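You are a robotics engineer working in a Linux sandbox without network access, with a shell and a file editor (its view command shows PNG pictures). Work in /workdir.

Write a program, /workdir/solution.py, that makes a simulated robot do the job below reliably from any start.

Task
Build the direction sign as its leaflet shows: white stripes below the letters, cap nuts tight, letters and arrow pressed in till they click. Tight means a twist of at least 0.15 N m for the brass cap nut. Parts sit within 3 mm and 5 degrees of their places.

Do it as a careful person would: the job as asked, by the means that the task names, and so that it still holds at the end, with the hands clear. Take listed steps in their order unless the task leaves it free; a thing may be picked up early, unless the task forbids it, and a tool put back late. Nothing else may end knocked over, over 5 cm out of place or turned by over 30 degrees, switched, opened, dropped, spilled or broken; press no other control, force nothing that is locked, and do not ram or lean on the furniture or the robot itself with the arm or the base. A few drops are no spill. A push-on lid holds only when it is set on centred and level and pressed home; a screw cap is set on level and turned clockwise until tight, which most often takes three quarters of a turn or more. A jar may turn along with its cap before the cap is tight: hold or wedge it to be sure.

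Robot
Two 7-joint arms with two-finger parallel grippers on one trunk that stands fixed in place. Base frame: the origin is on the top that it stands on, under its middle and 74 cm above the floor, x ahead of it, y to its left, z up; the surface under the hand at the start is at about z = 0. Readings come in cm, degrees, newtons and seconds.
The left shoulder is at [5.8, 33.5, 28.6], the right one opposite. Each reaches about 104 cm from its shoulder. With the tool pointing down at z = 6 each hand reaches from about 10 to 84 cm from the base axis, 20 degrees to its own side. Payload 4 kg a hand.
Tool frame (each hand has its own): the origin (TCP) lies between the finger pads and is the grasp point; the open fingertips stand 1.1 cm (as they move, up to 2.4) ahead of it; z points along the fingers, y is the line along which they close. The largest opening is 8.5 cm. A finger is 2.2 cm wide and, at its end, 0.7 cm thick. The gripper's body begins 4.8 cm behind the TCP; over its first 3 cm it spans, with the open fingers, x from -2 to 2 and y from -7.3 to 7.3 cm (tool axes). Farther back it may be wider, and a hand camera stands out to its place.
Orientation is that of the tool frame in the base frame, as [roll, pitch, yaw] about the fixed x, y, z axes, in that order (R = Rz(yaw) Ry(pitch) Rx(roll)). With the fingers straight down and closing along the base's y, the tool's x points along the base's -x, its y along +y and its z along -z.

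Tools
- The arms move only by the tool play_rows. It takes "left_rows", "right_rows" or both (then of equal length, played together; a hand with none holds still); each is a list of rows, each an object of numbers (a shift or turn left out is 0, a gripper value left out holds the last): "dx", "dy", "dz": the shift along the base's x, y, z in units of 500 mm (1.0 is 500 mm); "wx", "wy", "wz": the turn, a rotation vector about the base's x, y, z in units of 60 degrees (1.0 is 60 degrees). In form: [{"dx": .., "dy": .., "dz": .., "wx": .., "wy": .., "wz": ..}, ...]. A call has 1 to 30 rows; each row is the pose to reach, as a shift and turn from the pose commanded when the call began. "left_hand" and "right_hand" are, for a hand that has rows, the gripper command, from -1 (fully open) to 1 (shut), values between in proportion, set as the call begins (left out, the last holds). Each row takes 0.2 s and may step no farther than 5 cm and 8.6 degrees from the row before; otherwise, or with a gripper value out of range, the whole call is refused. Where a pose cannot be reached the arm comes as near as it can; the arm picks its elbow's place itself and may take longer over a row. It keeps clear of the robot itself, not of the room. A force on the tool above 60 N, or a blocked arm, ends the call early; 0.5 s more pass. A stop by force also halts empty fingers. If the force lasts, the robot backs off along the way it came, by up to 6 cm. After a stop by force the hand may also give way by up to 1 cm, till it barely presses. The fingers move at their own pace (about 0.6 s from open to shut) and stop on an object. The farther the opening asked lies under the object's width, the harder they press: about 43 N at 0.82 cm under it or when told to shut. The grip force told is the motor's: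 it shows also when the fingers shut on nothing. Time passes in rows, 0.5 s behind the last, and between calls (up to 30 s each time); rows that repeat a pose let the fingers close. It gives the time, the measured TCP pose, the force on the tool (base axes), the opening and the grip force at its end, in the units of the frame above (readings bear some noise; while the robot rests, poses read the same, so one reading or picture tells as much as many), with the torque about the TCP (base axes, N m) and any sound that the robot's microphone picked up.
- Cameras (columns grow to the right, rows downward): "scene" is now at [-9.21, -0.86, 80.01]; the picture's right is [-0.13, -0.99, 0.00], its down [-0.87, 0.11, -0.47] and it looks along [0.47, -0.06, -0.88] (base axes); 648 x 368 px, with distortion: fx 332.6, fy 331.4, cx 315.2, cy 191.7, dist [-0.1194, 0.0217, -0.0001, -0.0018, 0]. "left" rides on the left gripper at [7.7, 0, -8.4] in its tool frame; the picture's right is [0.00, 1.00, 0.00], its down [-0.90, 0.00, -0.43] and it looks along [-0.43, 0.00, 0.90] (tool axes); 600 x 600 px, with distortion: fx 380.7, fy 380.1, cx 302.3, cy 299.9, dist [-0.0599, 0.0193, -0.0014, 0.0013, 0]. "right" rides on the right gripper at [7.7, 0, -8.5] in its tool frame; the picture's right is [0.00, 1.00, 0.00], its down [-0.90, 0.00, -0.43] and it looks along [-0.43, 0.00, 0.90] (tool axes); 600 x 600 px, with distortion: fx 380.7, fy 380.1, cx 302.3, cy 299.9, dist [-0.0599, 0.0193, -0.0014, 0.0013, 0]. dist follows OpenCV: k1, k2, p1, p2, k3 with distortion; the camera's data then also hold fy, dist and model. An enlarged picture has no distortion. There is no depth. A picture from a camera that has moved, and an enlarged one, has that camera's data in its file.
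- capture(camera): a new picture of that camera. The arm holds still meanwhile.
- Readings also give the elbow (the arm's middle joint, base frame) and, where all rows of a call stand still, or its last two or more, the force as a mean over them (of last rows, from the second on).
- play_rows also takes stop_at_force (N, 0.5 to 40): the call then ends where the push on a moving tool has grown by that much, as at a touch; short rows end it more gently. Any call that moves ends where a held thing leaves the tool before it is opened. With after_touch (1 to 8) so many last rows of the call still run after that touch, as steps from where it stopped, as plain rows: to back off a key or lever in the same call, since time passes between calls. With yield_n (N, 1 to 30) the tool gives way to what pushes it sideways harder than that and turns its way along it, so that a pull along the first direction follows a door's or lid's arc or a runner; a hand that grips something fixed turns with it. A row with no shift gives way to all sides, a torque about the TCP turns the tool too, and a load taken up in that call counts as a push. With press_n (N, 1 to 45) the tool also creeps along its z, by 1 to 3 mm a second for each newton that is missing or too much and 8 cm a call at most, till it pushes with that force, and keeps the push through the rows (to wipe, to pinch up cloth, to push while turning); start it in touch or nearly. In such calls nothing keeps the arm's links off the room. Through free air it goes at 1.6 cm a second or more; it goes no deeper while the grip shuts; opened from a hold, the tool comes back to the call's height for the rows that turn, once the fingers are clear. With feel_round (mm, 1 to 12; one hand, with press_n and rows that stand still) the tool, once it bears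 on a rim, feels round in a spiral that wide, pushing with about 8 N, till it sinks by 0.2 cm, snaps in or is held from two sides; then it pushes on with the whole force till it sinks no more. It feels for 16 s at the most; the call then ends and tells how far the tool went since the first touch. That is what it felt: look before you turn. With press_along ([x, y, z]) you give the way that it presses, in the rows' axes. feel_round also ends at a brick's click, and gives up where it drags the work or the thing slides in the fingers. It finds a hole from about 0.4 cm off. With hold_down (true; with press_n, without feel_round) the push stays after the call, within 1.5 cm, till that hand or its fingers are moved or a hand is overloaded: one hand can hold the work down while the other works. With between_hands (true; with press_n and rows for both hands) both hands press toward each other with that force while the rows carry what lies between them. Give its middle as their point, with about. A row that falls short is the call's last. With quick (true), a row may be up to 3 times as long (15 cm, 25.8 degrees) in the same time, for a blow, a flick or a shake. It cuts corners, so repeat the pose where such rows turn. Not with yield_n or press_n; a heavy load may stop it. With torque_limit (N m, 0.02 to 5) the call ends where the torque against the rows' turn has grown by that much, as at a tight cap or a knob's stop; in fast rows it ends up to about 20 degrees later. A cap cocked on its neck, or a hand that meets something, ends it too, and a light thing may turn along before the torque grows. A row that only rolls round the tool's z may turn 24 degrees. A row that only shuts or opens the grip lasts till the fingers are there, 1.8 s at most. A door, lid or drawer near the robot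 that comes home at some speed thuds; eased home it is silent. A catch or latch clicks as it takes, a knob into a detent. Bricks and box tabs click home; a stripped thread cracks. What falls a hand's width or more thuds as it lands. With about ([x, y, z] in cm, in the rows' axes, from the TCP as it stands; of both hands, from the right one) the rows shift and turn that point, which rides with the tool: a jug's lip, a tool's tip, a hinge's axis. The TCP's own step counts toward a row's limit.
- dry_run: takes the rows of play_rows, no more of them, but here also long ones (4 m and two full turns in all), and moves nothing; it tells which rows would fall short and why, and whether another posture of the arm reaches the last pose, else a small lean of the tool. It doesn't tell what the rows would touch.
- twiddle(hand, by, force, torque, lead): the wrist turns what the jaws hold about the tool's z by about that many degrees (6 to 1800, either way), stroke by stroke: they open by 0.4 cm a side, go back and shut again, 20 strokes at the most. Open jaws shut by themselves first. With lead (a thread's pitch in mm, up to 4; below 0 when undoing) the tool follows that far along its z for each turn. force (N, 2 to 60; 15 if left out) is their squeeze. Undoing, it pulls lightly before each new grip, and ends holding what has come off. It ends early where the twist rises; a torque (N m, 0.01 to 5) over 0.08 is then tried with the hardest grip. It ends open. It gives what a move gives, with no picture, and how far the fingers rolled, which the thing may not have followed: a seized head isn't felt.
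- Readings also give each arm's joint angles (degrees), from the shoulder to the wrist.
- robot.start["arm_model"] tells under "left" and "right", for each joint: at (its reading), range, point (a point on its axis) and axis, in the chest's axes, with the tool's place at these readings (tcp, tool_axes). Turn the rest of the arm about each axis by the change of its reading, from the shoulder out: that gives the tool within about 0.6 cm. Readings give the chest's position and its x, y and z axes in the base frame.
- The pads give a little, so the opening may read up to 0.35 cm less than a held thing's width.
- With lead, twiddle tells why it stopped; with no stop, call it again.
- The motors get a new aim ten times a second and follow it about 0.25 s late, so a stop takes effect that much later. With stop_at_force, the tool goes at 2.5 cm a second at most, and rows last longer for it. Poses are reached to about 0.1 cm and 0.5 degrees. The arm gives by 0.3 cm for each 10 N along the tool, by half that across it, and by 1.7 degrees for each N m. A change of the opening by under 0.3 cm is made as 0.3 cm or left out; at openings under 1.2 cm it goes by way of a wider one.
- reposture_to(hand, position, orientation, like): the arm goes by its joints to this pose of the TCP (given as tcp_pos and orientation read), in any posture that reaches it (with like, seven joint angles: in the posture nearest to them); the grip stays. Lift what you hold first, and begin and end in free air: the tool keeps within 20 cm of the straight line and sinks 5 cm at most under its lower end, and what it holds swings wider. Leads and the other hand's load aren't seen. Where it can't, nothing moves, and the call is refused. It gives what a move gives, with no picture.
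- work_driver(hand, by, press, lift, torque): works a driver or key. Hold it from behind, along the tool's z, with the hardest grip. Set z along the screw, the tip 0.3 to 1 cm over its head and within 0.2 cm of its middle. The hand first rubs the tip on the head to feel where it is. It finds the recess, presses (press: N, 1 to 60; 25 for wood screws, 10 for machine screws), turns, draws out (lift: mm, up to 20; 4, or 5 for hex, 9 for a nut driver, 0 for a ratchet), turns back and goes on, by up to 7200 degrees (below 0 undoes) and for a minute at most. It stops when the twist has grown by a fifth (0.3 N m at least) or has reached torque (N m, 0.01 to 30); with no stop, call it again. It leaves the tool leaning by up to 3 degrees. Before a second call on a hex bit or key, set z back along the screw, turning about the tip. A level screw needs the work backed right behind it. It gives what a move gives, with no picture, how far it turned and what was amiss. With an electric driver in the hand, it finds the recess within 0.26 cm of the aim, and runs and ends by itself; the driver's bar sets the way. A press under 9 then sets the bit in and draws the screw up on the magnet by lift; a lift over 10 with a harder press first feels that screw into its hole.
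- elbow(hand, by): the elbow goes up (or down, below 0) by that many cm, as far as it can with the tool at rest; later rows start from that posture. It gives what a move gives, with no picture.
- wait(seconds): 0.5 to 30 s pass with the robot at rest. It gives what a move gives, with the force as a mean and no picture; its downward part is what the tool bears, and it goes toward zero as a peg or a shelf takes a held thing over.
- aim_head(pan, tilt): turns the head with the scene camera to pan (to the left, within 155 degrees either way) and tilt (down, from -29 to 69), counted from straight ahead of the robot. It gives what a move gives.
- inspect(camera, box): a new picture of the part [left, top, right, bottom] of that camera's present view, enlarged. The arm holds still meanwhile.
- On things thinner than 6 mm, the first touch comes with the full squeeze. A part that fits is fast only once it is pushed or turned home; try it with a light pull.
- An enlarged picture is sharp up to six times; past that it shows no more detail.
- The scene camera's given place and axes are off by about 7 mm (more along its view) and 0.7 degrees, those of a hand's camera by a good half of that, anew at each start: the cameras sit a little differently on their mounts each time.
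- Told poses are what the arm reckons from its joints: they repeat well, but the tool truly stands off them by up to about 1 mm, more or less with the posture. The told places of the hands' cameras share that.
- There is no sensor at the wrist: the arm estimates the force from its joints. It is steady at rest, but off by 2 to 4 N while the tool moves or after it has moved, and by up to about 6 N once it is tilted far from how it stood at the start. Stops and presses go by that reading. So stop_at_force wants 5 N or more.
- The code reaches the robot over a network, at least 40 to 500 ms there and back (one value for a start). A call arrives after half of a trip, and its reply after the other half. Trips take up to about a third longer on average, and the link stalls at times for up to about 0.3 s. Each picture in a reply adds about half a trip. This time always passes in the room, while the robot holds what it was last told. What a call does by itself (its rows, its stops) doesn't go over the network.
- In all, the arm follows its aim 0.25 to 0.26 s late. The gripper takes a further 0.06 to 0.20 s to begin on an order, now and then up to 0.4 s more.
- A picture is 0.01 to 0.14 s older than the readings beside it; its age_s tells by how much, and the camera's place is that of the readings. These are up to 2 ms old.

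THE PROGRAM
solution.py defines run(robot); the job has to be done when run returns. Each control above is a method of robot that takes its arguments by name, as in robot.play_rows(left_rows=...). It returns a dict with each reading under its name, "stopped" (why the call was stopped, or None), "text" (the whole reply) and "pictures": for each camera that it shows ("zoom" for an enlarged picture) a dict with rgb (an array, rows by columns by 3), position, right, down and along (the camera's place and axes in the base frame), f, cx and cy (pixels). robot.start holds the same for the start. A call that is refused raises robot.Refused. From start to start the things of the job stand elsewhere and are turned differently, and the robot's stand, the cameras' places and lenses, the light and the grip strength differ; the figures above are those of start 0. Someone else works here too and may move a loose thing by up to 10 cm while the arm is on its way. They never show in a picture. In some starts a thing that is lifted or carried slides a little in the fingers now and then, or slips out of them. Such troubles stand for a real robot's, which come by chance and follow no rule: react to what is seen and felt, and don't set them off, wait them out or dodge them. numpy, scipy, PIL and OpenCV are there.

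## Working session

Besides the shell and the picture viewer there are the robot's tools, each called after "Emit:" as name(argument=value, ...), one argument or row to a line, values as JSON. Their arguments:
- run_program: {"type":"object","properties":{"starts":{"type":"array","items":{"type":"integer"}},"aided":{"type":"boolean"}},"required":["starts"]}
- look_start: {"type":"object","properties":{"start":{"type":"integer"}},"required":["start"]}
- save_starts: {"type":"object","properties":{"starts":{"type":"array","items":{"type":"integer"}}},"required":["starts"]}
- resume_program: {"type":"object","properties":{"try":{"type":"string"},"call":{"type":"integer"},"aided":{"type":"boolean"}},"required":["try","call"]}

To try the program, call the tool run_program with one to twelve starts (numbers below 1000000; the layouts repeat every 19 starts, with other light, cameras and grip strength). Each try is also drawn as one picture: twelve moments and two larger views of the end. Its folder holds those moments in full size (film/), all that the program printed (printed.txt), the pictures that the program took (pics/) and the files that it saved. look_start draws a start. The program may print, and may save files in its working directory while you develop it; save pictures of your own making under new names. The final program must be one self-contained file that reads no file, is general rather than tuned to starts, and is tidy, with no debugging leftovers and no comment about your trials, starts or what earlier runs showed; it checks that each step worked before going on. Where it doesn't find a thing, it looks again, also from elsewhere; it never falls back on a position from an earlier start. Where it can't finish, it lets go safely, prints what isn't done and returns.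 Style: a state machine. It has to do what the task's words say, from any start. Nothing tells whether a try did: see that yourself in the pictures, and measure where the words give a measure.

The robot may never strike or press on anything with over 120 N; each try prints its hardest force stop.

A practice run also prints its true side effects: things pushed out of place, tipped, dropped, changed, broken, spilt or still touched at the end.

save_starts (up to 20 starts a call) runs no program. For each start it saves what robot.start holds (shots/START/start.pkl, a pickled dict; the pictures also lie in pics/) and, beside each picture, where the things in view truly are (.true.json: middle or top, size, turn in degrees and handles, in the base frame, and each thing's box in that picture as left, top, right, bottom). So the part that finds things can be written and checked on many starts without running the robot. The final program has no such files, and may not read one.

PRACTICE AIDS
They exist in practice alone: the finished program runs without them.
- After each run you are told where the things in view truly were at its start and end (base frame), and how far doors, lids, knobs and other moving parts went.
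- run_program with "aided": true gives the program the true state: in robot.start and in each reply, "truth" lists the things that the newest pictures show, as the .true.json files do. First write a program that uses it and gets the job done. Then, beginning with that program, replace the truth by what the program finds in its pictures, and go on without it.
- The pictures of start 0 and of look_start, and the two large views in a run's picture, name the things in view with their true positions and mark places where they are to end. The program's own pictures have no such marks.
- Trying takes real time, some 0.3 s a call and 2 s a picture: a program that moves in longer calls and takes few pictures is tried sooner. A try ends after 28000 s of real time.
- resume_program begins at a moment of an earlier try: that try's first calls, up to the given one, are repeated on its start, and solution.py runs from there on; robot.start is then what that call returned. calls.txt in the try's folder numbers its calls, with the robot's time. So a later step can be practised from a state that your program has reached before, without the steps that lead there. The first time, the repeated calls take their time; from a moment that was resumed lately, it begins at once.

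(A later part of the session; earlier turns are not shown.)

View /workdir/view/m0.png

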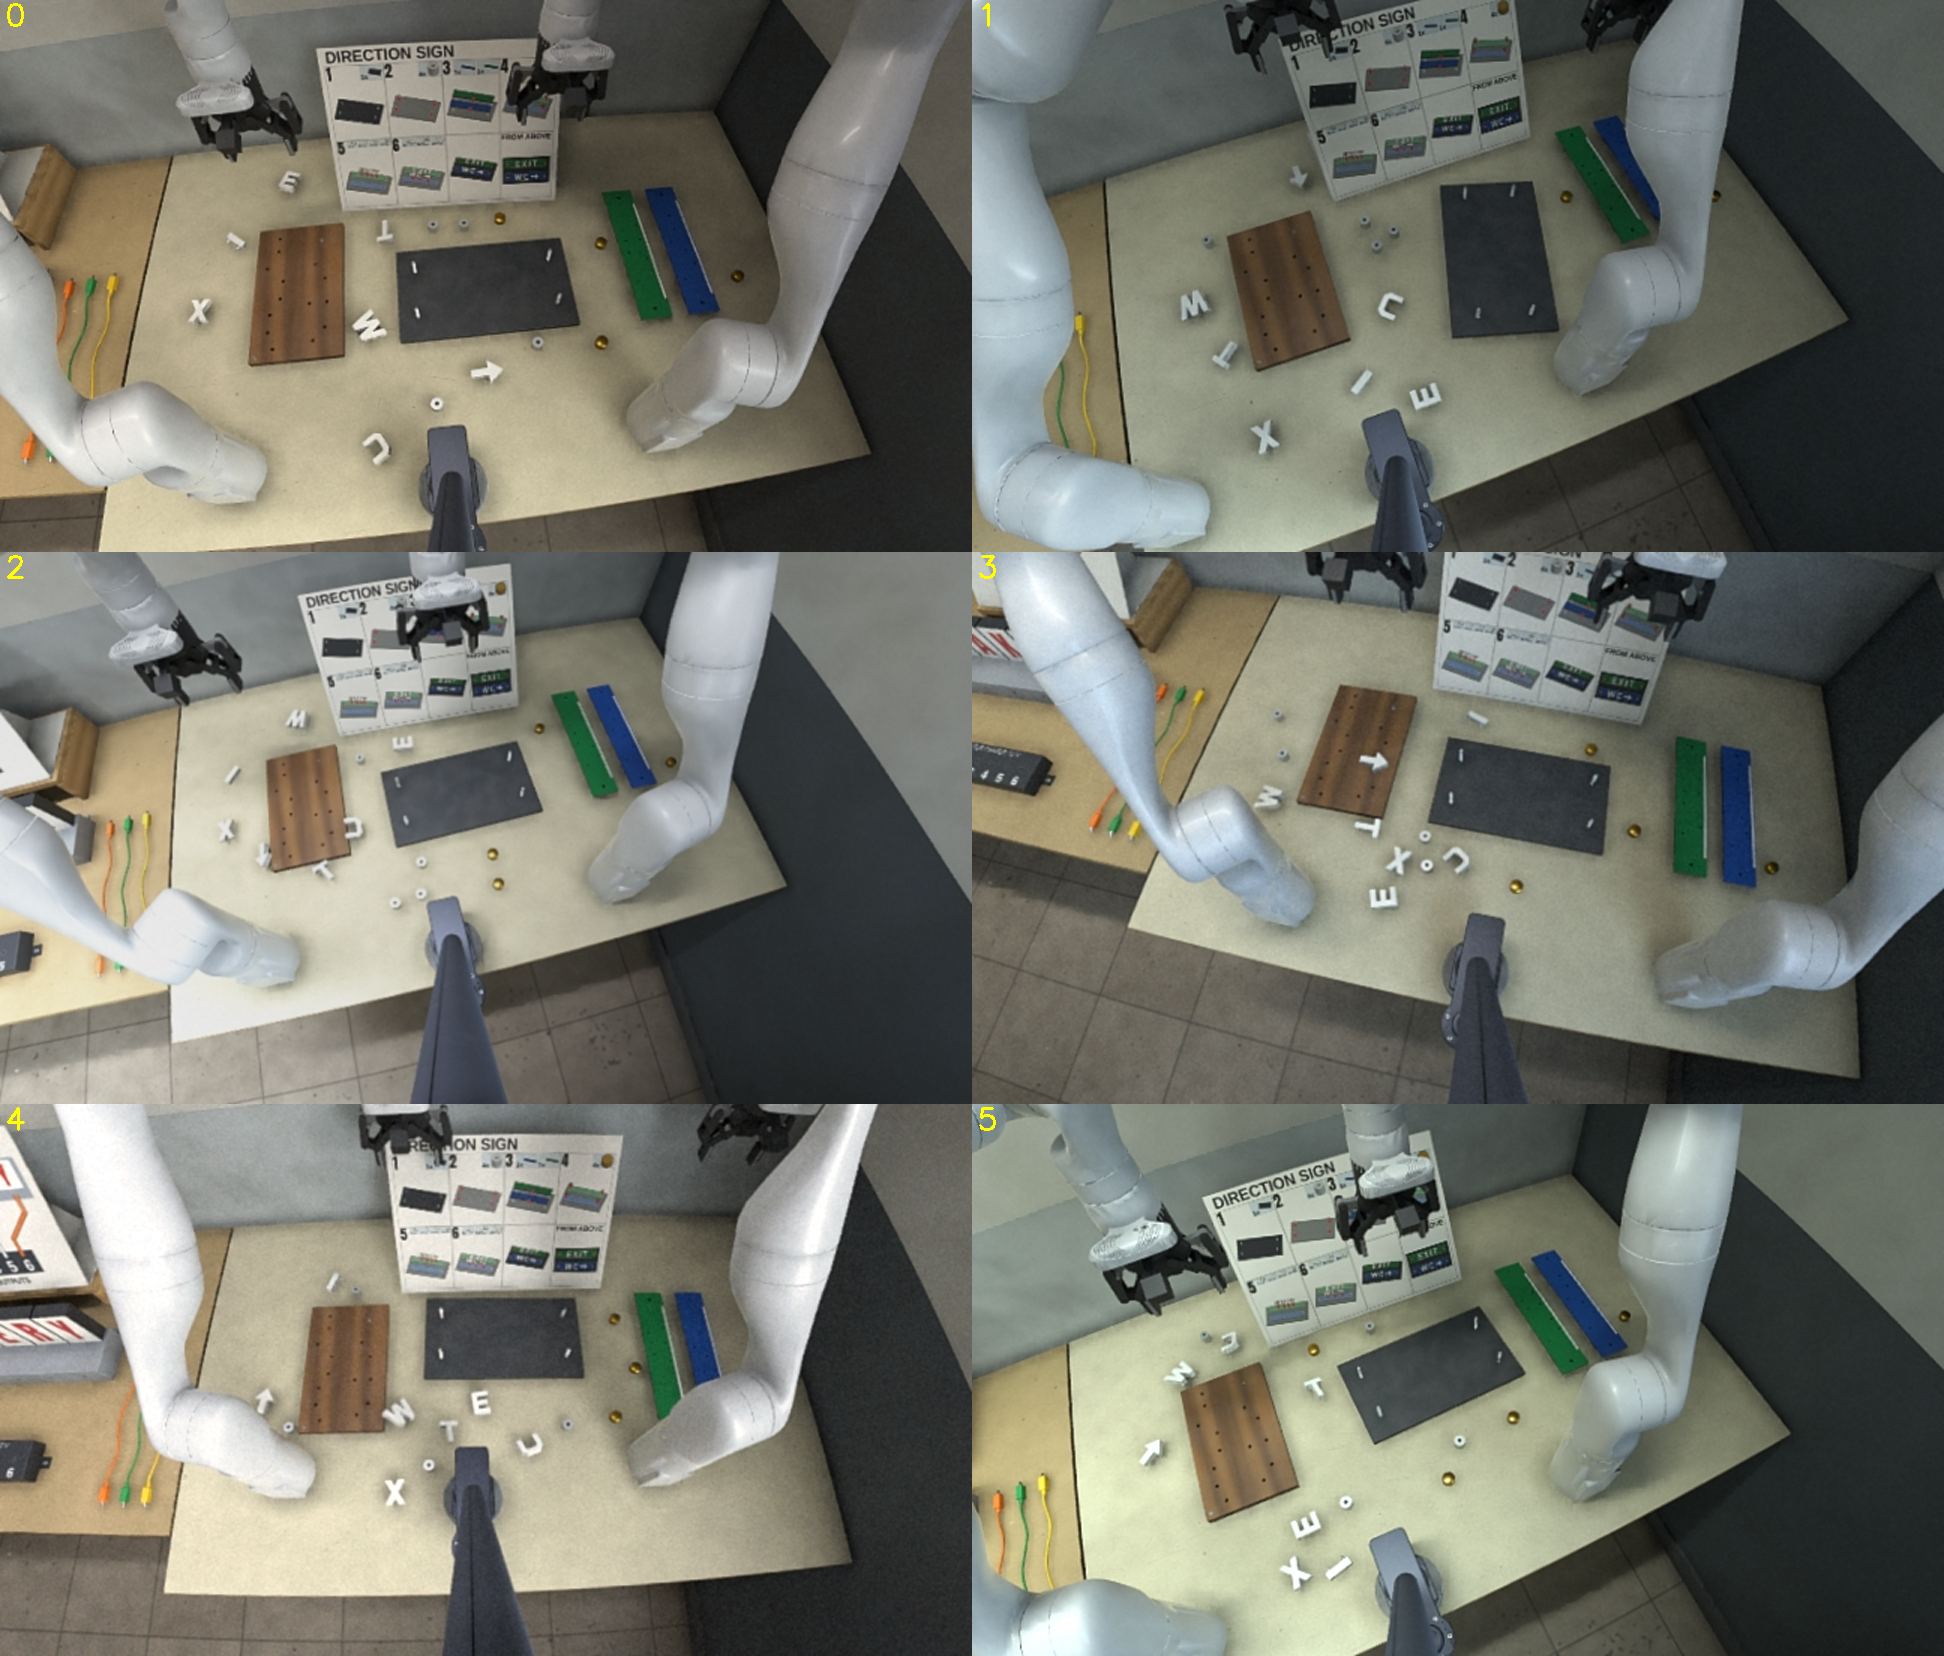

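View /workdir/view/m1.png

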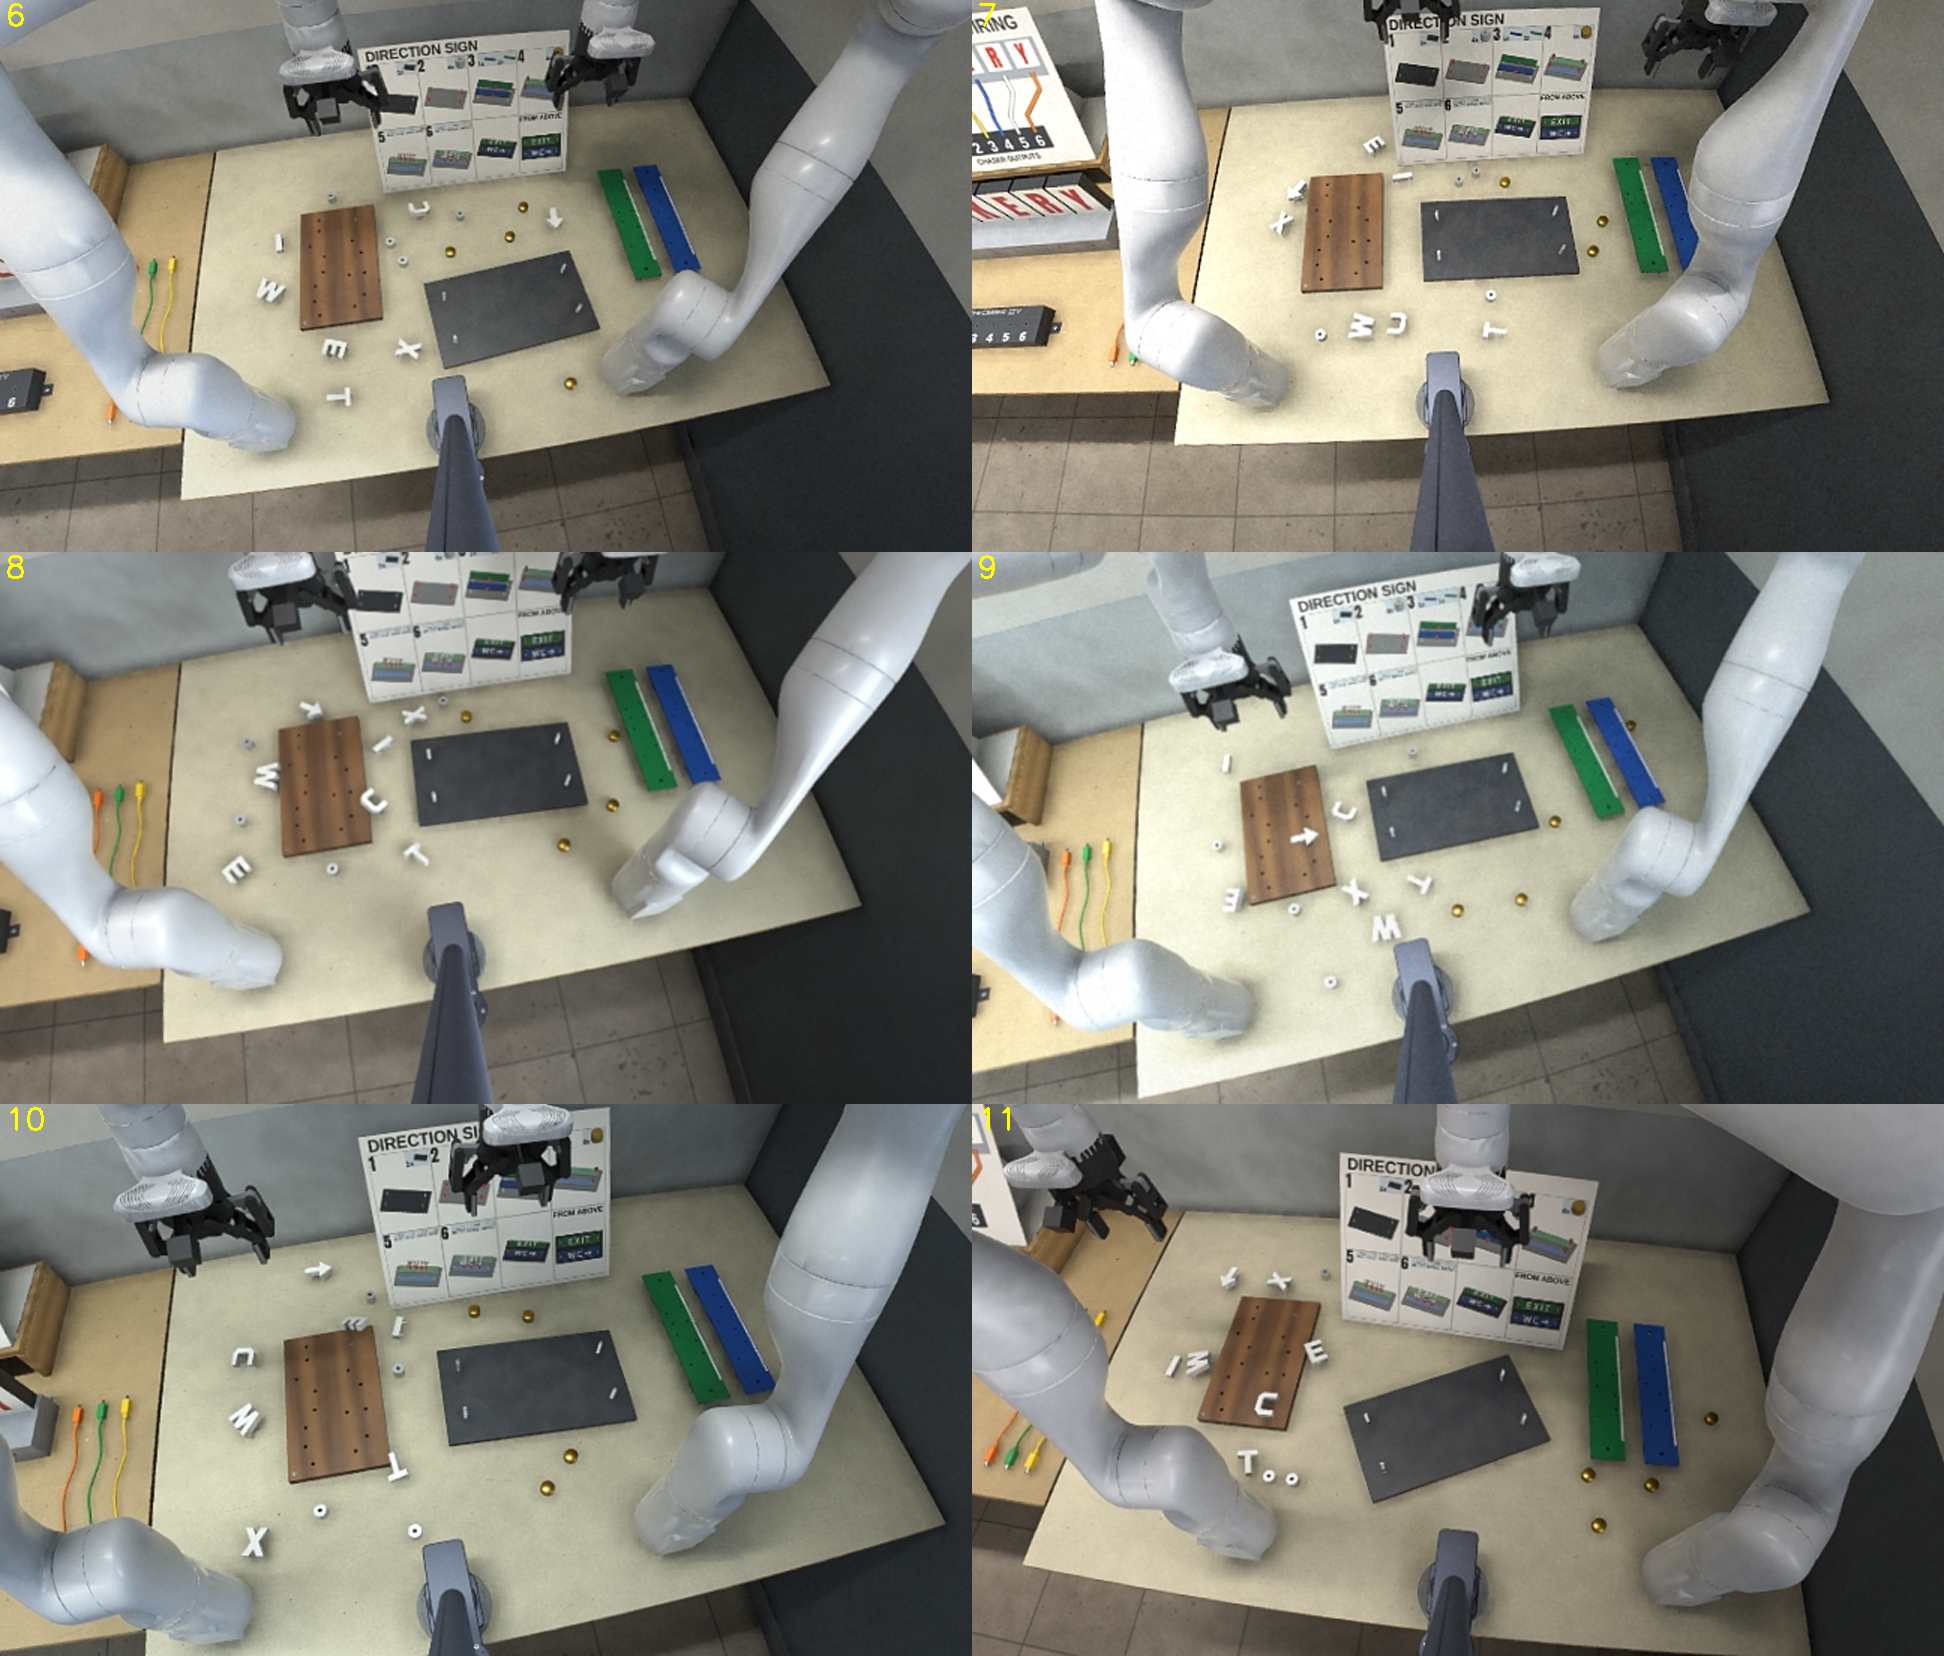

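View /workdir/view/m2.png

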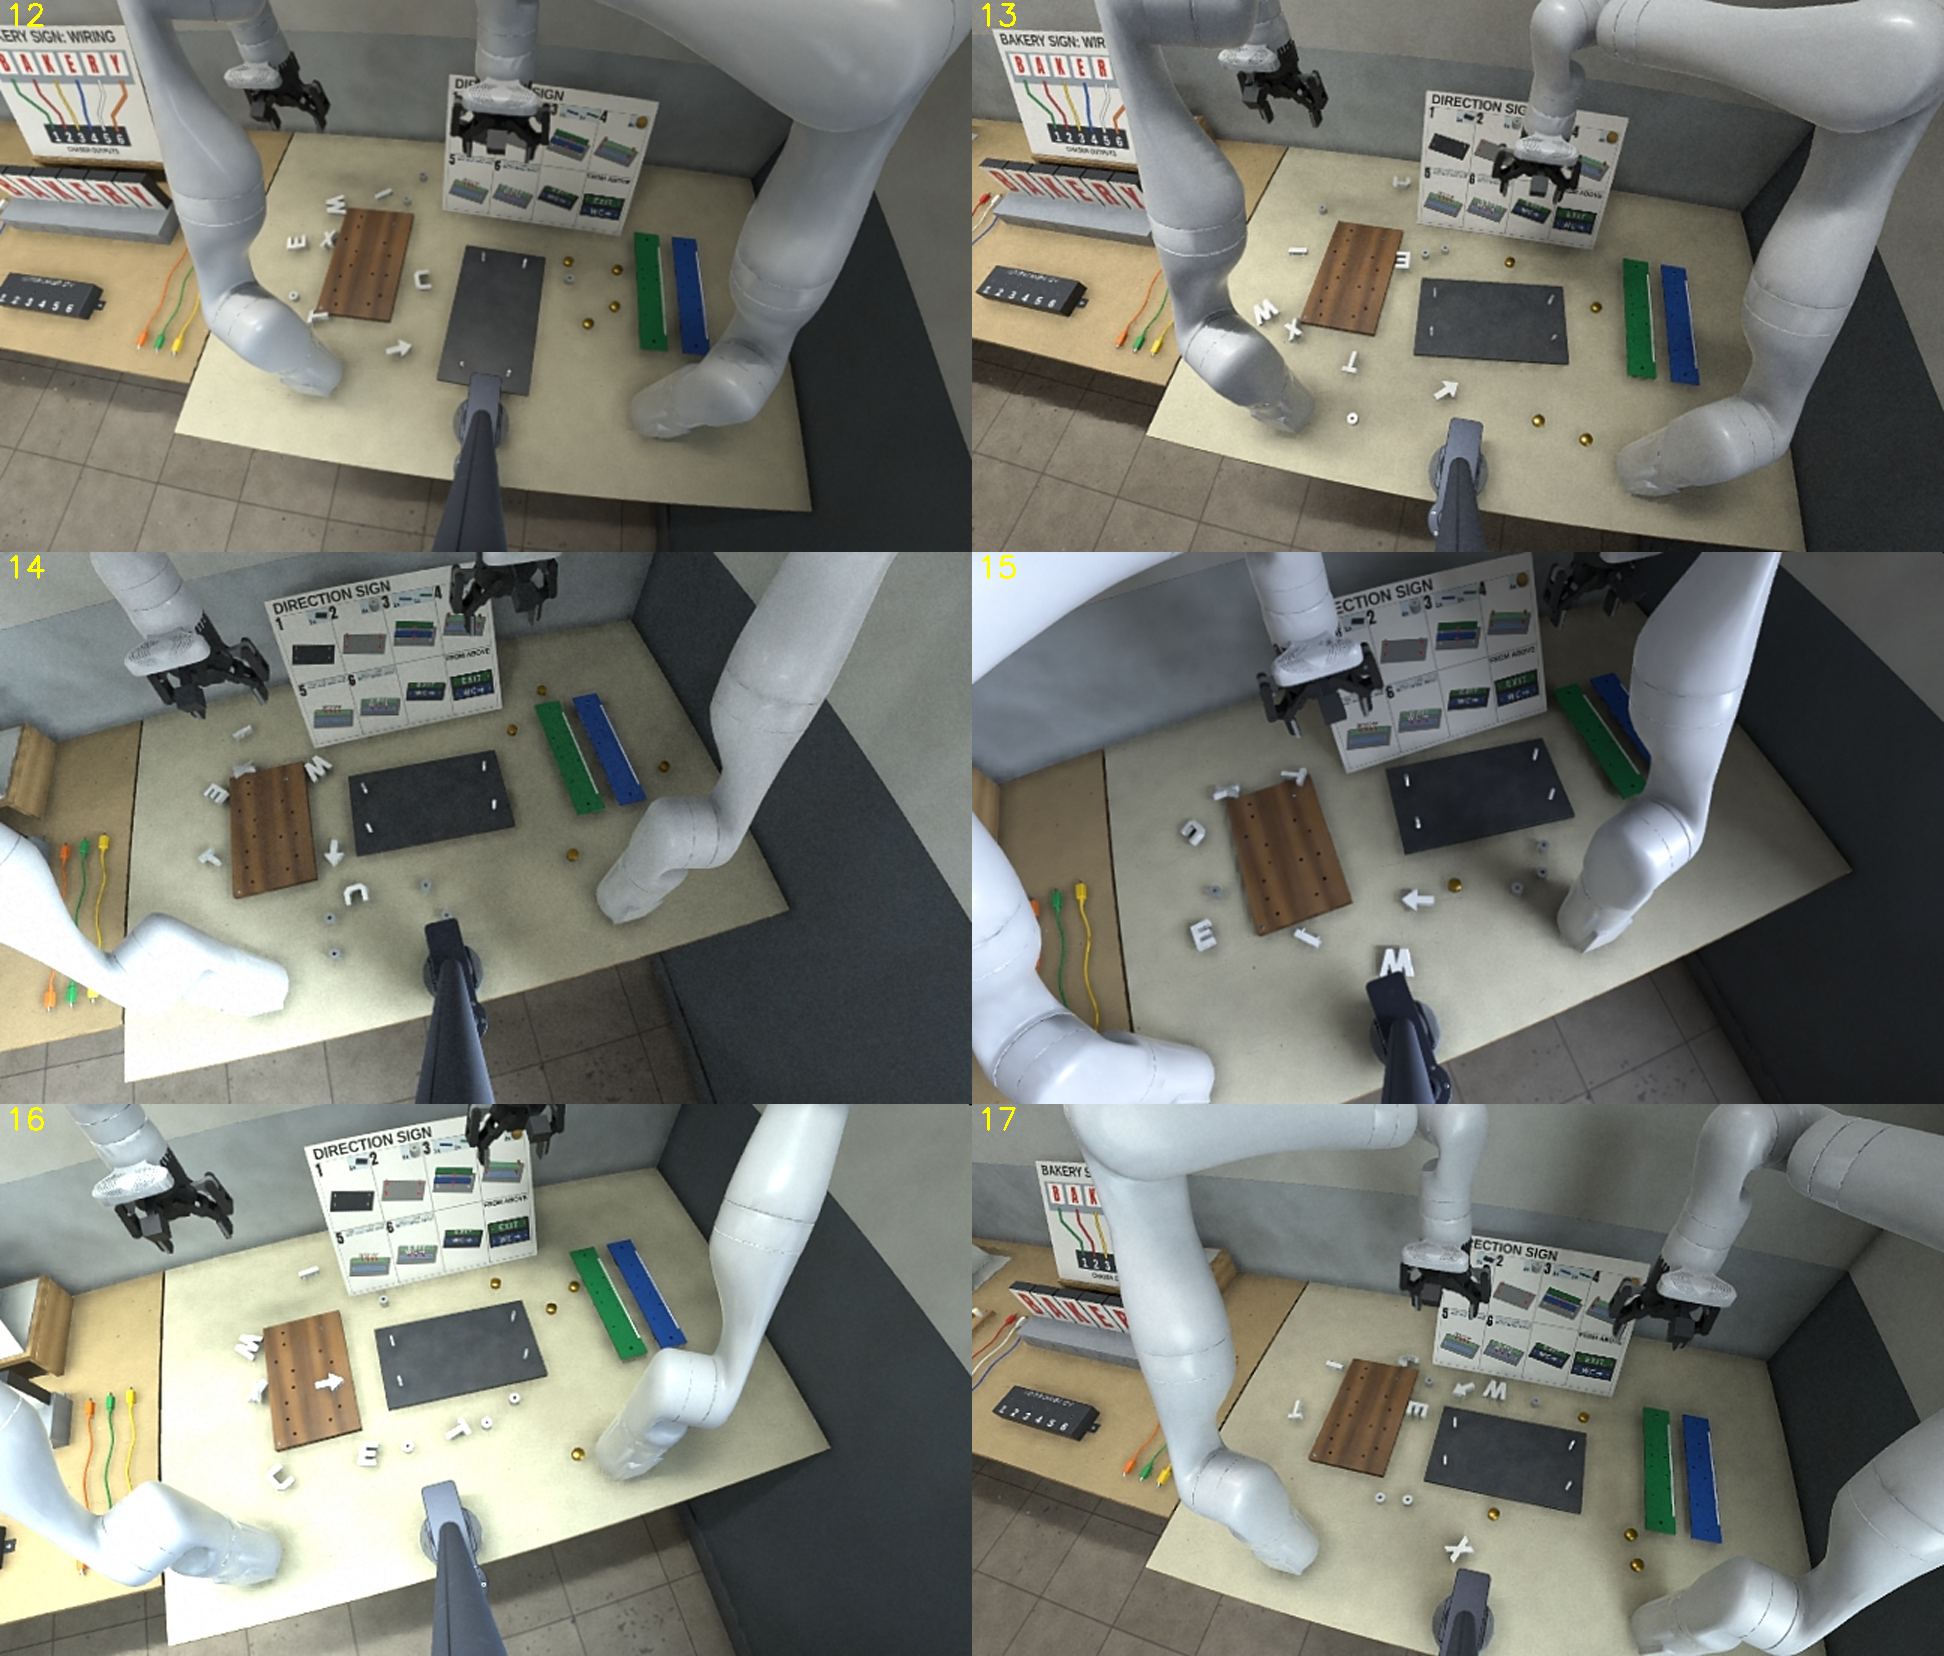

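```bash
cd /workdir; cat > dev/base.py <<'EOF'
import numpy as np, cv2, pickle, math
from scipy.spatial.transform import Rotation as Rot
def rpy(o): return Rot.from_euler('xyz', o, degrees=True).as_matrix()
def Rz(a): return Rot.from_euler('z', a, degrees=True).as_matrix()
def Ry(a): return Rot.from_euler('y', a, degrees=True).as_matrix()
def Rx(a): return Rot.from_euler('x', a, degrees=True).as_matrix()
DOWN = np.diag([-1.,1,-1])
def down(yaw, tilt=0): return Rz(yaw) @ DOWN @ Ry(tilt)
class H:
    def __init__(s, robot):
        s.r = robot; s.last = robot.start
        s.cmd = {h:(np.array(robot.start[h+'_tcp_pos']), rpy(robot.start[h+'_orientation'])) for h in ('left','right')}
    def pose(s,h): return np.array(s.last[h+'_tcp_pos']), rpy(s.last[h+'_orientation'])
    def move(s, h, p, R, grip=None, step=4.5, hold=1, **kw):
        p0,R0 = s.pose(h)
        d = np.array(p)-p0; w = Rot.from_matrix(R@R0.T).as_rotvec(degrees=True)
        n = max(1,int(math.ceil(max(np.linalg.norm(d)/step, np.linalg.norm(w)/8.2))))
        rows=[]
        for i in list(range(1,n+1))+[n]*hold:
            a=d*i/n/50; b=w*i/n/60
            rows.append(dict(dx=a[0],dy=a[1],dz=a[2],wx=b[0],wy=b[1],wz=b[2]))
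        a={h+'_rows':rows[:30]}
        if grip is not None: a[h+'_hand']=grip
        s.last=s.r.play_rows(**a,**kw)
        return s.last
EOF
cat dev/base.py > solution.py; cat >> solution.py <<'EOF'
import time
def run(robot):
    h=H(robot)
    print(robot.start['truth'])
    t=time.time()
    r=h.move('right',[35,-45,30],down(0)); print(r['text']); print(r.keys(), r['pictures'].keys(), time.time()-t)
    t=time.time()
    r=h.move('left',[35,30,25],down(0)); print(r['text'], time.time()-t)
    t=time.time()
    r=robot.inspect(camera='scene',box=[205,20,385,145]); print(r['text'], time.time()-t)
    print({k:(v if k!='rgb' else v.shape) for k,v in r['pictures']['zoom'].items()})
    r=h.move('right',[40,-10,25],down(0,-25)); print(r['text'])
    r=robot.capture(camera='right'); print(r['text'])
    print({k:(v if k!='rgb' else v.shape) for k,v in r['pictures']['right'].items()})
    r=robot.inspect(camera='right',box=[100,100,500,500]); print(r['text'])
    print({k:(v if k!='rgb' else v.shape) for k,v in r['pictures']['zoom'].items()})
    print(r.get('truth'))
    print([m for m in dir(robot) if not m.startswith('_')])
EOF
```

```text
(no output)
```

Emit:
run_program(
  starts=[0],
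  aided=true,
)

```text
start 0: the program ran to its end; ended at 8 s after 6 calls; force stops 0; side effects: none; picture: runs/003_start0/film.png
truly, at the start (base frame, cm): dark sign backplate middle [33.3, -9.1, 2.2], turned -91.0 degrees; green sign slat middle [37.2, -38.0, 1.9], turned 0.0 degrees; blue sign slat middle [37.2, -47.0, 1.9], turned 0.0 degrees; standoff barrel middle [21.5, -16.5, 0.9], turned -173.0 degrees; standoff barrel middle [13.1, 1.3, 0.9], turned -54.0 degrees; standoff barrel middle [47.4, -1.1, 0.9], turned 20.0 degrees; standoff barrel middle [47.1, -7.0, 0.9], turned 109.0 degrees; brass cap nut middle [48.1, -14.1, 0.7], turned -158.0 degrees; brass cap nut middle [40.3, -32.3, 0.7], turned 98.0 degrees; brass cap nut middle [30.2, -57.0, 0.7], turned -40.0 degrees; brass cap nut middle [20.5, -27.5, 0.7], turned -156.0 degrees; white letter e middle [61.9, 26.9, 1.0], turned -113.0 degrees; white letter x middle [34.1, 41.6, 1.0], turned -93.0 degrees; white letter i middle [48.7, 37.0, 0.6], turned 139.0 degrees; white letter t middle [47.3, 7.8, 0.8], turned 86.0 degrees; white letter w middle [27.6, 11.8, 0.9], turned -150.0 degrees
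truly, at the end (base frame, cm): dark sign backplate middle [33.3, -9.1, 2.2], turned -91.0 degrees; green sign slat middle [37.2, -38.0, 1.9], turned 0.0 degrees; blue sign slat middle [37.2, -47.0, 1.9], turned 0.0 degrees; standoff barrel middle [21.5, -16.5, 0.9], turned -173.0 degrees; standoff barrel middle [13.1, 1.3, 0.9], turned -54.0 degrees; standoff barrel middle [47.4, -1.1, 0.9], turned 20.0 degrees; standoff barrel middle [47.1, -7.0, 0.9], turned 109.0 degrees; brass cap nut middle [48.1, -14.1, 0.7], turned -158.0 degrees; brass cap nut middle [40.3, -32.3, 0.7], turned 98.0 degrees; brass cap nut middle [30.2, -57.0, 0.7], turned -40.0 degrees; brass cap nut middle [20.5, -27.5, 0.7], turned -156.0 degrees; white letter e middle [61.9, 26.9, 1.0], turned -113.0 degrees; white letter x middle [34.1, 41.6, 1.0], turned -93.0 degrees; white letter i middle [48.7, 37.0, 0.6], turned 139.0 degrees; white letter t middle [47.3, 7.8, 0.8], turned 86.0 degrees; white letter w middle [27.6, 11.8, 0.9], turned -150.0 degrees
 0.038, 'rgb': (600, 600, 3)}
1.45 times; it has an f, cx and cy of its own
{'position': array([ 29.35, -10.04,  29.35]), 'right': array([-4.5e-03,  1.0e+00, -9.0e-04]), 'down': array([0.6371, 0.0035, 0.7708]), 'along': array([ 0.7708,  0.0028, -0.6371]), 'f': 552.9, 'cx': 304.4, 'cy': 298.8, 'age_s': 0.034, 'rgb': (600, 600, 3)}
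[{'name': 'dark sign backplate', 'centre': [33.3, -9.1, 2.2], 'size': [31.0, 18.0, 4.3], 'yaw': -91.0, 'tilt': 0, 'foot_top_z': [0.0, 4.3]}, {'name': 'green sign slat', 'centre': [37.2, -38.0, 1.9], 'size': [28.0, 5.8, 0.6], 'yaw': 0.0, 'tilt': 0, 'foot_top_z': [1.6, 2.2]}, {'name': 'blue sign slat', 'centre': [37.2, -47.0, 1.9], 'size': [28.0, 5.8, 0.6], 'yaw': 0.0, 'tilt': 0, 'foot_top_z': [1.6, 2.2]}, {'name': 'standoff barrel', 'centre': [21.5, -16.5, 0.9], 'size': [1.9, 1.8, 1.8], 'yaw': -173.0, 'tilt': 0, 'foot_top_z': [0.0, 1.8]}, {'name': 'standoff barrel', 'centre': [13.1, 1.3, 0.9], 'size': [1.9, 1.8, 1.8], 'yaw': -54.0, 'tilt': 0, 'foot_top_z': [0.0, 1.8]}, {'name': 'standoff barrel', 'centre': [47.4, -1.1, 0.9], 'size': [1.9, 1.8, 1.8], 'yaw': 20.0, 'tilt': 0, 'foot_top_z': [0.0, 1.8]}, {'name': 'standoff barrel', 'centre': [47.1, -7.0, 0.9], 'size': [1.9, 1.8, 1.8], 'yaw': 109.0, 'tilt': 0, 'foot_top_z': [0.0, 1.8]}, {'name': 'brass cap nut', 'centre': [48.1, -14.1, 0.7], 'size': [2.2, 2.2, 1.4], 'yaw': -158.0, 'tilt': 0, 'foot_top_z': [0.0, 1.4]}, {'name': 'brass cap nut', 'centre': [40.3, -32.3, 0.7], 'size': [2.2, 2.2, 1.4], 'yaw': 98.0, 'tilt': 0, 'foot_top_z': [0.0, 1.4]}, {'name': 'brass cap nut', 'centre': [30.2, -57.0, 0.7], 'size': [2.2, 2.2, 1.4], 'yaw': -40.0, 'tilt': 0, 'foot_top_z': [0.0, 1.4]}, {'name': 'brass cap nut', 'centre': [20.5, -27.5, 0.7], 'size': [2.2, 2.2, 1.4], 'yaw': -156.0, 'tilt': 0, 'foot_top_z': [0.0, 1.4]}, {'name': 'white letter e', 'centre': [61.9, 26.9, 1.0], 'size': [3.0, 4.2, 2.0], 'yaw': -113.0, 'tilt': 0, 'foot_top_z': [0.0, 2.0]}, {'name': 'white letter x', 'centre': [34.1, 41.6, 1.0], 'size': [3.4, 4.2, 2.0], 'yaw': -93.0, 'tilt': 0, 'foot_top_z': [0.0, 2.0]}, {'name': 'white letter i', 'centre': [48.7, 37.0, 0.6], 'size':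 [1.2, 4.2, 2.0], 'yaw': 139.0, 'tilt': 90, 'foot_top_z': [0.0, 1.2]}, {'name': 'white letter t', 'centre': [47.3, 7.8, 0.8], 'size': [3.2, 4.2, 2.0], 'yaw': 86.0, 'tilt': 18, 'foot_top_z': [-0.8, 2.5]}, {'name': 'white letter w', 'centre': [27.6, 11.8, 0.9], 'size': [5.2, 4.2, 2.0], 'yaw': -150.0, 'tilt': 13, 'foot_top_z': [-0.8, 2.7]}]
['Refused', 'start']
```

```bash
cd /workdir; ls -R runs/003_start0; cat runs/003_start0/calls.txt; cut -c1-400 runs/003_start0/printed.txt | grep -v "^\[{" | head -90
```

```text
runs/003_start0:
calls.txt
film
film.png
pics
printed.txt
solution.py

runs/003_start0/film:
00_0s.png
01_0s.png
02_0s.png
03_7s.png
04_7s.png
05_7s.png
06_7s.png
07_7s.png
08_7s.png
09_8s.png
10_8s.png
11_8s.png

runs/003_start0/pics:
000_left.json
000_left.png
000_right.json
000_right.png
000_scene.json
000_scene.png
003_zoom.json
003_zoom.png
006_right.json
006_right.png
007_zoom.json
007_zoom.png
1 2.5 s play_rows
2 4.3 s play_rows
3 4.6 s inspect
4 7.5 s play_rows
5 7.7 s capture
6 8.2 s inspect
clock: 2.5
left_tcp_pos: [48.89, 23.73, 23.71]
left_orientation: [-179.9, 0.0, -180.0]
left_force: [-0.1, -1.2, -1.3]
left_ft_torque: [0.16, -0.05, -0.03]
left_gripper_width: 8.53
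left_finger_force: 0.0
left_joint angles: [-16.9, 27.5, -43.2, 92.3, 19.8, 68.2, 149.5]
left_elbow: [23.99, 39.2, 66.08]
right_tcp_pos: [34.99, -45.0, 29.99]
right_orientation: [179.8, 0.1, 179.9]
right_force: [-0.6, 2.3, -1.3]
right_ft_torque: [-0.37, -0.08, 0.08]
right_gripper_width: 8.53
right_finger_force: 0.1
right_joint angles: [-91.6, 22.0, -90.7, 104.4, 22.5, 76.7, 175.4]
right_elbow: [4.4, -48.1, 67.81]
right joints allow a turn about the tool's z of: [360.0, -50.0]
chest position: [-0.01, -0.0, 28.58]
chest axes: [[1.0, -0.0001, 0.0], [0.0001, 1.0, 0.0], [0.0, 0.0, 1.0]]
head pan, tilt: [-7.3, 61.8]
dict_keys(['stopped', 'text', 'clock', 'left_tcp_pos', 'left_orientation', 'left_force', 'left_ft_torque', 'left_gripper_width', 'left_finger_force', 'left_joint angles', 'left_elbow', 'right_tcp_pos', 'right_orientation', 'right_force', 'right_ft_torque', 'right_gripper_width', 'right_finger_force', 'right_joint angles', 'right_elbow', "right joints allow a turn about the tool's z of", 'chest pos
clock: 4.3
left_tcp_pos: [34.97, 30.0, 25.02]
left_orientation: [-179.9, 0.1, -179.9]
left_force: [0.1, 0.9, 0.3]
left_ft_torque: [-0.12, -0.06, -0.11]
left_gripper_width: 8.53
left_finger_force: 0.0
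left_joint angles: [-40.1, 4.3, -48.0, 114.9, 3.5, 62.1, 170.5]
left_elbow: [7.59, 35.3, 70.59]
right_tcp_pos: [35.03, -44.96, 30.01]
right_orientation: [179.9, 0.1, 179.9]
right_force: [-0.5, 2.4, -1.1]
right_ft_torque: [-0.43, -0.09, 0.1]
right_gripper_width: 8.53
right_finger_force: 0.0
right_joint angles: [-91.3, 21.9, -90.5, 104.4, 22.4, 76.8, 175.4]
right_elbow: [4.49, -48.09, 67.9]
left joints allow a turn about the tool's z of: [90.0, -340.0]
chest position: [-0.01, -0.0, 28.58]
chest axes: [[1.0, 0.0001, 0.0], [-0.0001, 1.0, 0.0], [0.0, 0.0, 1.0]]
head pan, tilt: [-7.3, 61.8] 1.3049416542053223
2.79 times; it has an f, cx and cy of its own 0.7053995132446289
{'position': array([-9.21, -0.86, 80.01]), 'right': array([-0.1264, -0.992 ,  0.    ]), 'down': array([-0.8743,  0.1114, -0.4725]), 'along': array([ 0.4687, -0.0597, -0.8813]), 'f': 927.9, 'cx': 382.8, 'cy': 503.0, 'age_s': 0.033, 'rgb': (372, 648, 3)}
clock: 7.5
left_tcp_pos: [34.96, 30.01, 25.01]
left_orientation: [-179.9, 0.0, -180.0]
left_force: [0.1, 0.8, 0.3]
left_ft_torque: [-0.13, -0.04, -0.1]
left_gripper_width: 8.53
left_finger_force: 0.1
left_joint angles: [-40.1, 4.3, -48.0, 114.9, 3.6, 62.2, 170.5]
left_elbow: [7.59, 35.3, 70.59]
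right_tcp_pos: [39.9, -10.02, 24.93]
right_orientation: [-179.9, 24.9, -179.7]
right_force: [-0.3, -0.2, -0.1]
right_ft_torque: [-0.25, -0.2, -0.27]
right_gripper_width: 8.53
right_finger_force: 0.0
right_joint angles: [-81.8, -14.0, -115.2, 115.6, 3.0, 37.9, 141.9]
right_elbow: [2.98, -22.61, 69.3]
right joints allow a turn about the tool's z of: [360.0, -40.0]
chest position: [-0.01, -0.0, 28.58]
chest axes: [[1.0, 0.0, 0.0], [0.0, 1.0, 0.0], [0.0, 0.0, 1.0]]
head pan, tilt: [-7.3, 61.8]
taken
{'position': array([ 29.34, -10.03,  29.34]), 'right': array([-0.0045,  1.    , -0.0012]), 'down': array([0.6371, 0.0038, 0.7709]), 'along': array([ 0.7709,  0.0027, -0.6371]), 'f': 380.7, 'cx': 302.3, 'cy': 299.9, 'fy': 380.1, 'dist': array([-0.0599,  0.0193, -0.0014,  0.0013,  0.    ]), 'model': 'radial', 'age_s': 0.038, 'rgb': (600, 600, 3)}
1.45 times; it has an f, cx and cy of its own
{'position': array([ 29.35, -10.04,  29.35]), 'right': array([-4.5e-03,  1.0e+00, -9.0e-04]), 'down': array([0.6371, 0.0035, 0.7708]), 'along': array([ 0.7708,  0.0028, -0.6371]), 'f': 552.9, 'cx': 304.4, 'cy': 298.8, 'age_s': 0.034, 'rgb': (600, 600, 3)}
['Refused', 'start']
```

View /workdir/runs/003_start0/pics/003_zoom.png

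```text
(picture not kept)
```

View /workdir/runs/003_start0/pics/006_right.png

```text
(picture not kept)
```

```bash
cd /workdir; ls
```

```text
dev
pics
runs
shots
solution.py
start0
view
```

```bash
cd /workdir; cat >> dev/base.py <<'EOF'
CAM = np.array([7.7,0,-8.45]); CA=np.array([-0.4313,0,0.9022]); 
def project(pic, P):
    P=np.atleast_2d(P)-pic['position']
    x=P@pic['right']/(P@pic['along']); y=P@pic['down']/(P@pic['along'])
    if 'dist' in pic:
        k1,k2,p1,p2,k3=pic['dist']; r2=x*x+y*y; g=1+k1*r2+k2*r2*r2
        x,y=x*g+2*p1*x*y+p2*(r2+2*x*x), y*g+p1*(r2+2*y*y)+2*p2*x*y
    return np.c_[pic['f']*x+pic['cx'], pic.get('fy',pic['f'])*y+pic['cy']]
def view(h, hand, P, dist, yaw=0, lean=0, up=12):
    """ray to P leans `lean` deg from vertical; P appears `up` deg above picture centre"""
    R=down(yaw, 25.5+up-lean) if False else down(yaw, 25.5-up-lean)
    ray=Rz(yaw)@np.array([math.sin(math.radians(lean)),0,-math.cos(math.radians(lean))])
    c=np.array(P)-dist*ray
    p=c-R@CAM
    r=h.move(hand,p,R)
    print(hand,'want',np.round(p,1),'got',r[hand+'_tcp_pos'],r['stopped'])
    return r
def zoom(h,hand,P,half,name,store):
    p,R=h.pose(hand); s=h.r.start['pictures'][hand]
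    pic=dict(s); pic.update(position=p+R@CAM,right=R@np.array([0,1.,0]),down=R@np.array([-.9022,0,-.4313]),along=R@CA)
    u,v=project(pic,P)[0]; d=np.linalg.norm(P-pic['position']); k=half*380/d
    box=[int(max(0,u-k)),int(max(0,v-k)),int(min(600,u+k)),int(min(600,v+k))]
    r=h.r.inspect(camera=hand,box=box); z=r['pictures']['zoom']; z['tcp']=(r[hand+'_tcp_pos'],r[hand+'_orientation']); z['box']=box
    store[name]=z
    return z
EOF
cat dev/base.py > solution.py; cat >> solution.py <<'EOF'
def run(robot):
    h=H(robot); S={}
    A=np.array
    h.move('left',[35,35,25],down(0))
    for nm,y in (('green',-38),('blue',-47)):
        for i,x in enumerate((26,33.5,41,48.5)):
            P=A([x,y,2.2]); view(h,'right',P,19); zoom(h,'right',P,5,f'{nm}{i}',S)
    P=A([37.2,-42.5,2.2]); view(h,'right',P,38,up=15); zoom(h,'right',P,16,'slats',S)
    P=A([37.2,-42.5,1]); view(h,'right',P,30,yaw=-90,lean=55); zoom(h,'right',P,16,'slats_side',S)
    P=A([40.3,-32.3,.7]); view(h,'right',P,20,yaw=-90,lean=65); zoom(h,'right',P,2.5,'nut_side',S)
    view(h,'right',P,19); zoom(h,'right',P,2.5,'nut_top',S)
    P=A([33.3,-9.1,.8]); view(h,'right',P,40,up=15); zoom(h,'right',P,18,'plate',S)
    for i,(dx,dy) in enumerate(((4,12),(-4,12),(-4,-12),(4,-12))):
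        P=A([33.3+dx,-9.1+dy,2]); view(h,'right',P,22,lean=35); zoom(h,'right',P,3,f'studa{i}',S)
        view(h,'right',P,22,lean=35,yaw=60); zoom(h,'right',P,3,f'studb{i}',S)
    P=A([47.1,-7,.9]); view(h,'right',P,20,lean=55); zoom(h,'right',P,2.5,'barrel_side',S)
    view(h,'right',P,19); zoom(h,'right',P,2.5,'barrel_top',S)
    P=A([17,-7,1.5]); view(h,'right',P,22,lean=-15); zoom(h,'right',P,5,'arrow_top',S)
    h.move('right',[35,-35,25],down(0))
    for nm,P in (('e',[61.9,26.9,1.0]),('x',[34.1,41.6,1]),('i',[48.7,37,.6]),('t',[47.3,7.8,.8]),('w',[27.6,11.8,.9])):
        P=A(P); view(h,'left',P,19); zoom(h,'left',P,3.5,nm+'_top',S)
        view(h,'left',P,20,lean=60 if nm!='w' else 30); zoom(h,'left',P,3.5,nm+'_side',S)
    P=A([37,22,1]); view(h,'left',P,38,up=15); zoom(h,'left',P,16,'board',S)
    pickle.dump(S,open('S.pkl','wb'))
EOF
```

```text
(no output)
```

Emit:
run_program(
  starts=[0],
)

```text
start 0: the program crashed; ended at 5 s after 3 calls; force stops 0; side effects: none; picture: runs/004_start0/film.png
truly, at the start (base frame, cm): dark sign backplate middle [33.3, -9.1, 2.2], turned -91.0 degrees; green sign slat middle [37.2, -38.0, 1.9], turned 0.0 degrees; blue sign slat middle [37.2, -47.0, 1.9], turned 0.0 degrees; standoff barrel middle [21.5, -16.5, 0.9], turned -173.0 degrees; standoff barrel middle [13.1, 1.3, 0.9], turned -54.0 degrees; standoff barrel middle [47.4, -1.1, 0.9], turned 20.0 degrees; standoff barrel middle [47.1, -7.0, 0.9], turned 109.0 degrees; brass cap nut middle [48.1, -14.1, 0.7], turned -158.0 degrees; brass cap nut middle [40.3, -32.3, 0.7], turned 98.0 degrees; brass cap nut middle [30.2, -57.0, 0.7], turned -40.0 degrees; brass cap nut middle [20.5, -27.5, 0.7], turned -156.0 degrees; white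 letter e middle [61.9, 26.9, 1.0], turned -113.0 degrees; white letter x middle [34.1, 41.6, 1.0], turned -93.0 degrees; white letter i middle [48.7, 37.0, 0.6], turned 139.0 degrees; white letter t middle [47.3, 7.8, 0.8], turned 86.0 degrees; white letter w middle [27.6, 11.8, 0.9], turned -150.0 degrees
truly, at the end (base frame, cm): dark sign backplate middle [33.3, -9.1, 2.2], turned -91.0 degrees; green sign slat middle [37.2, -38.0, 1.9], turned 0.0 degrees; blue sign slat middle [37.2, -47.0, 1.9], turned 0.0 degrees; standoff barrel middle [21.5, -16.5, 0.9], turned -173.0 degrees; standoff barrel middle [13.1, 1.3, 0.9], turned -54.0 degrees; standoff barrel middle [47.4, -1.1, 0.9], turned 20.0 degrees; standoff barrel middle [47.1, -7.0, 0.9], turned 109.0 degrees; brass cap nut middle [48.1, -14.1, 0.7], turned -158.0 degrees; brass cap nut middle [40.3, -32.3, 0.7], turned 98.0 degrees; brass cap nut middle [30.2, -57.0, 0.7], turned -40.0 degrees; brass cap nut middle [20.5, -27.5, 0.7], turned -156.0 degrees; white letter e middle [61.9, 26.9, 1.0], turned -113.0 degrees; white letter x middle [34.1, 41.6, 1.0], turned -93.0 degrees; white letter i middle [48.7, 37.0, 0.6], turned 139.0 degrees; white letter t middle [47.3, 7.8, 0.8], turned 86.0 degrees; white letter w middle [27.6, 11.8, 0.9], turned -150.0 degrees
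right want [ 31.5 -38.   11.2] got [31.43, -37.99, 11.17] None
Traceback (most recent call last):
  File "solution.py", line 57, in run
    P=A([x,y,2.2]); view(h,'right',P,19); zoom(h,'right',P,5,f'{nm}{i}',S)
                                          ~~~~^^^^^^^^^^^^^^^^^^^^^^^^^^^^
  File "solution.py", line 48, in zoom
    r=h.r.inspect(camera=hand,box=box); z=r['pictures']['zoom']; z['tcp']=(r[hand+'_tcp_pos'],r[hand+'_orientation']); z['box']=box
                                                                           ~^^^^^^^^^^^^^^^^^
KeyError: 'right_tcp_pos'
```

```bash
cd /workdir; sed -i "s/z\['tcp'\]=(r\[hand+'_tcp_pos'\],r\[hand+'_orientation'\])/z['tcp']=h.pose(hand)/" dev/base.py solution.py
```

```text
(no output)
```

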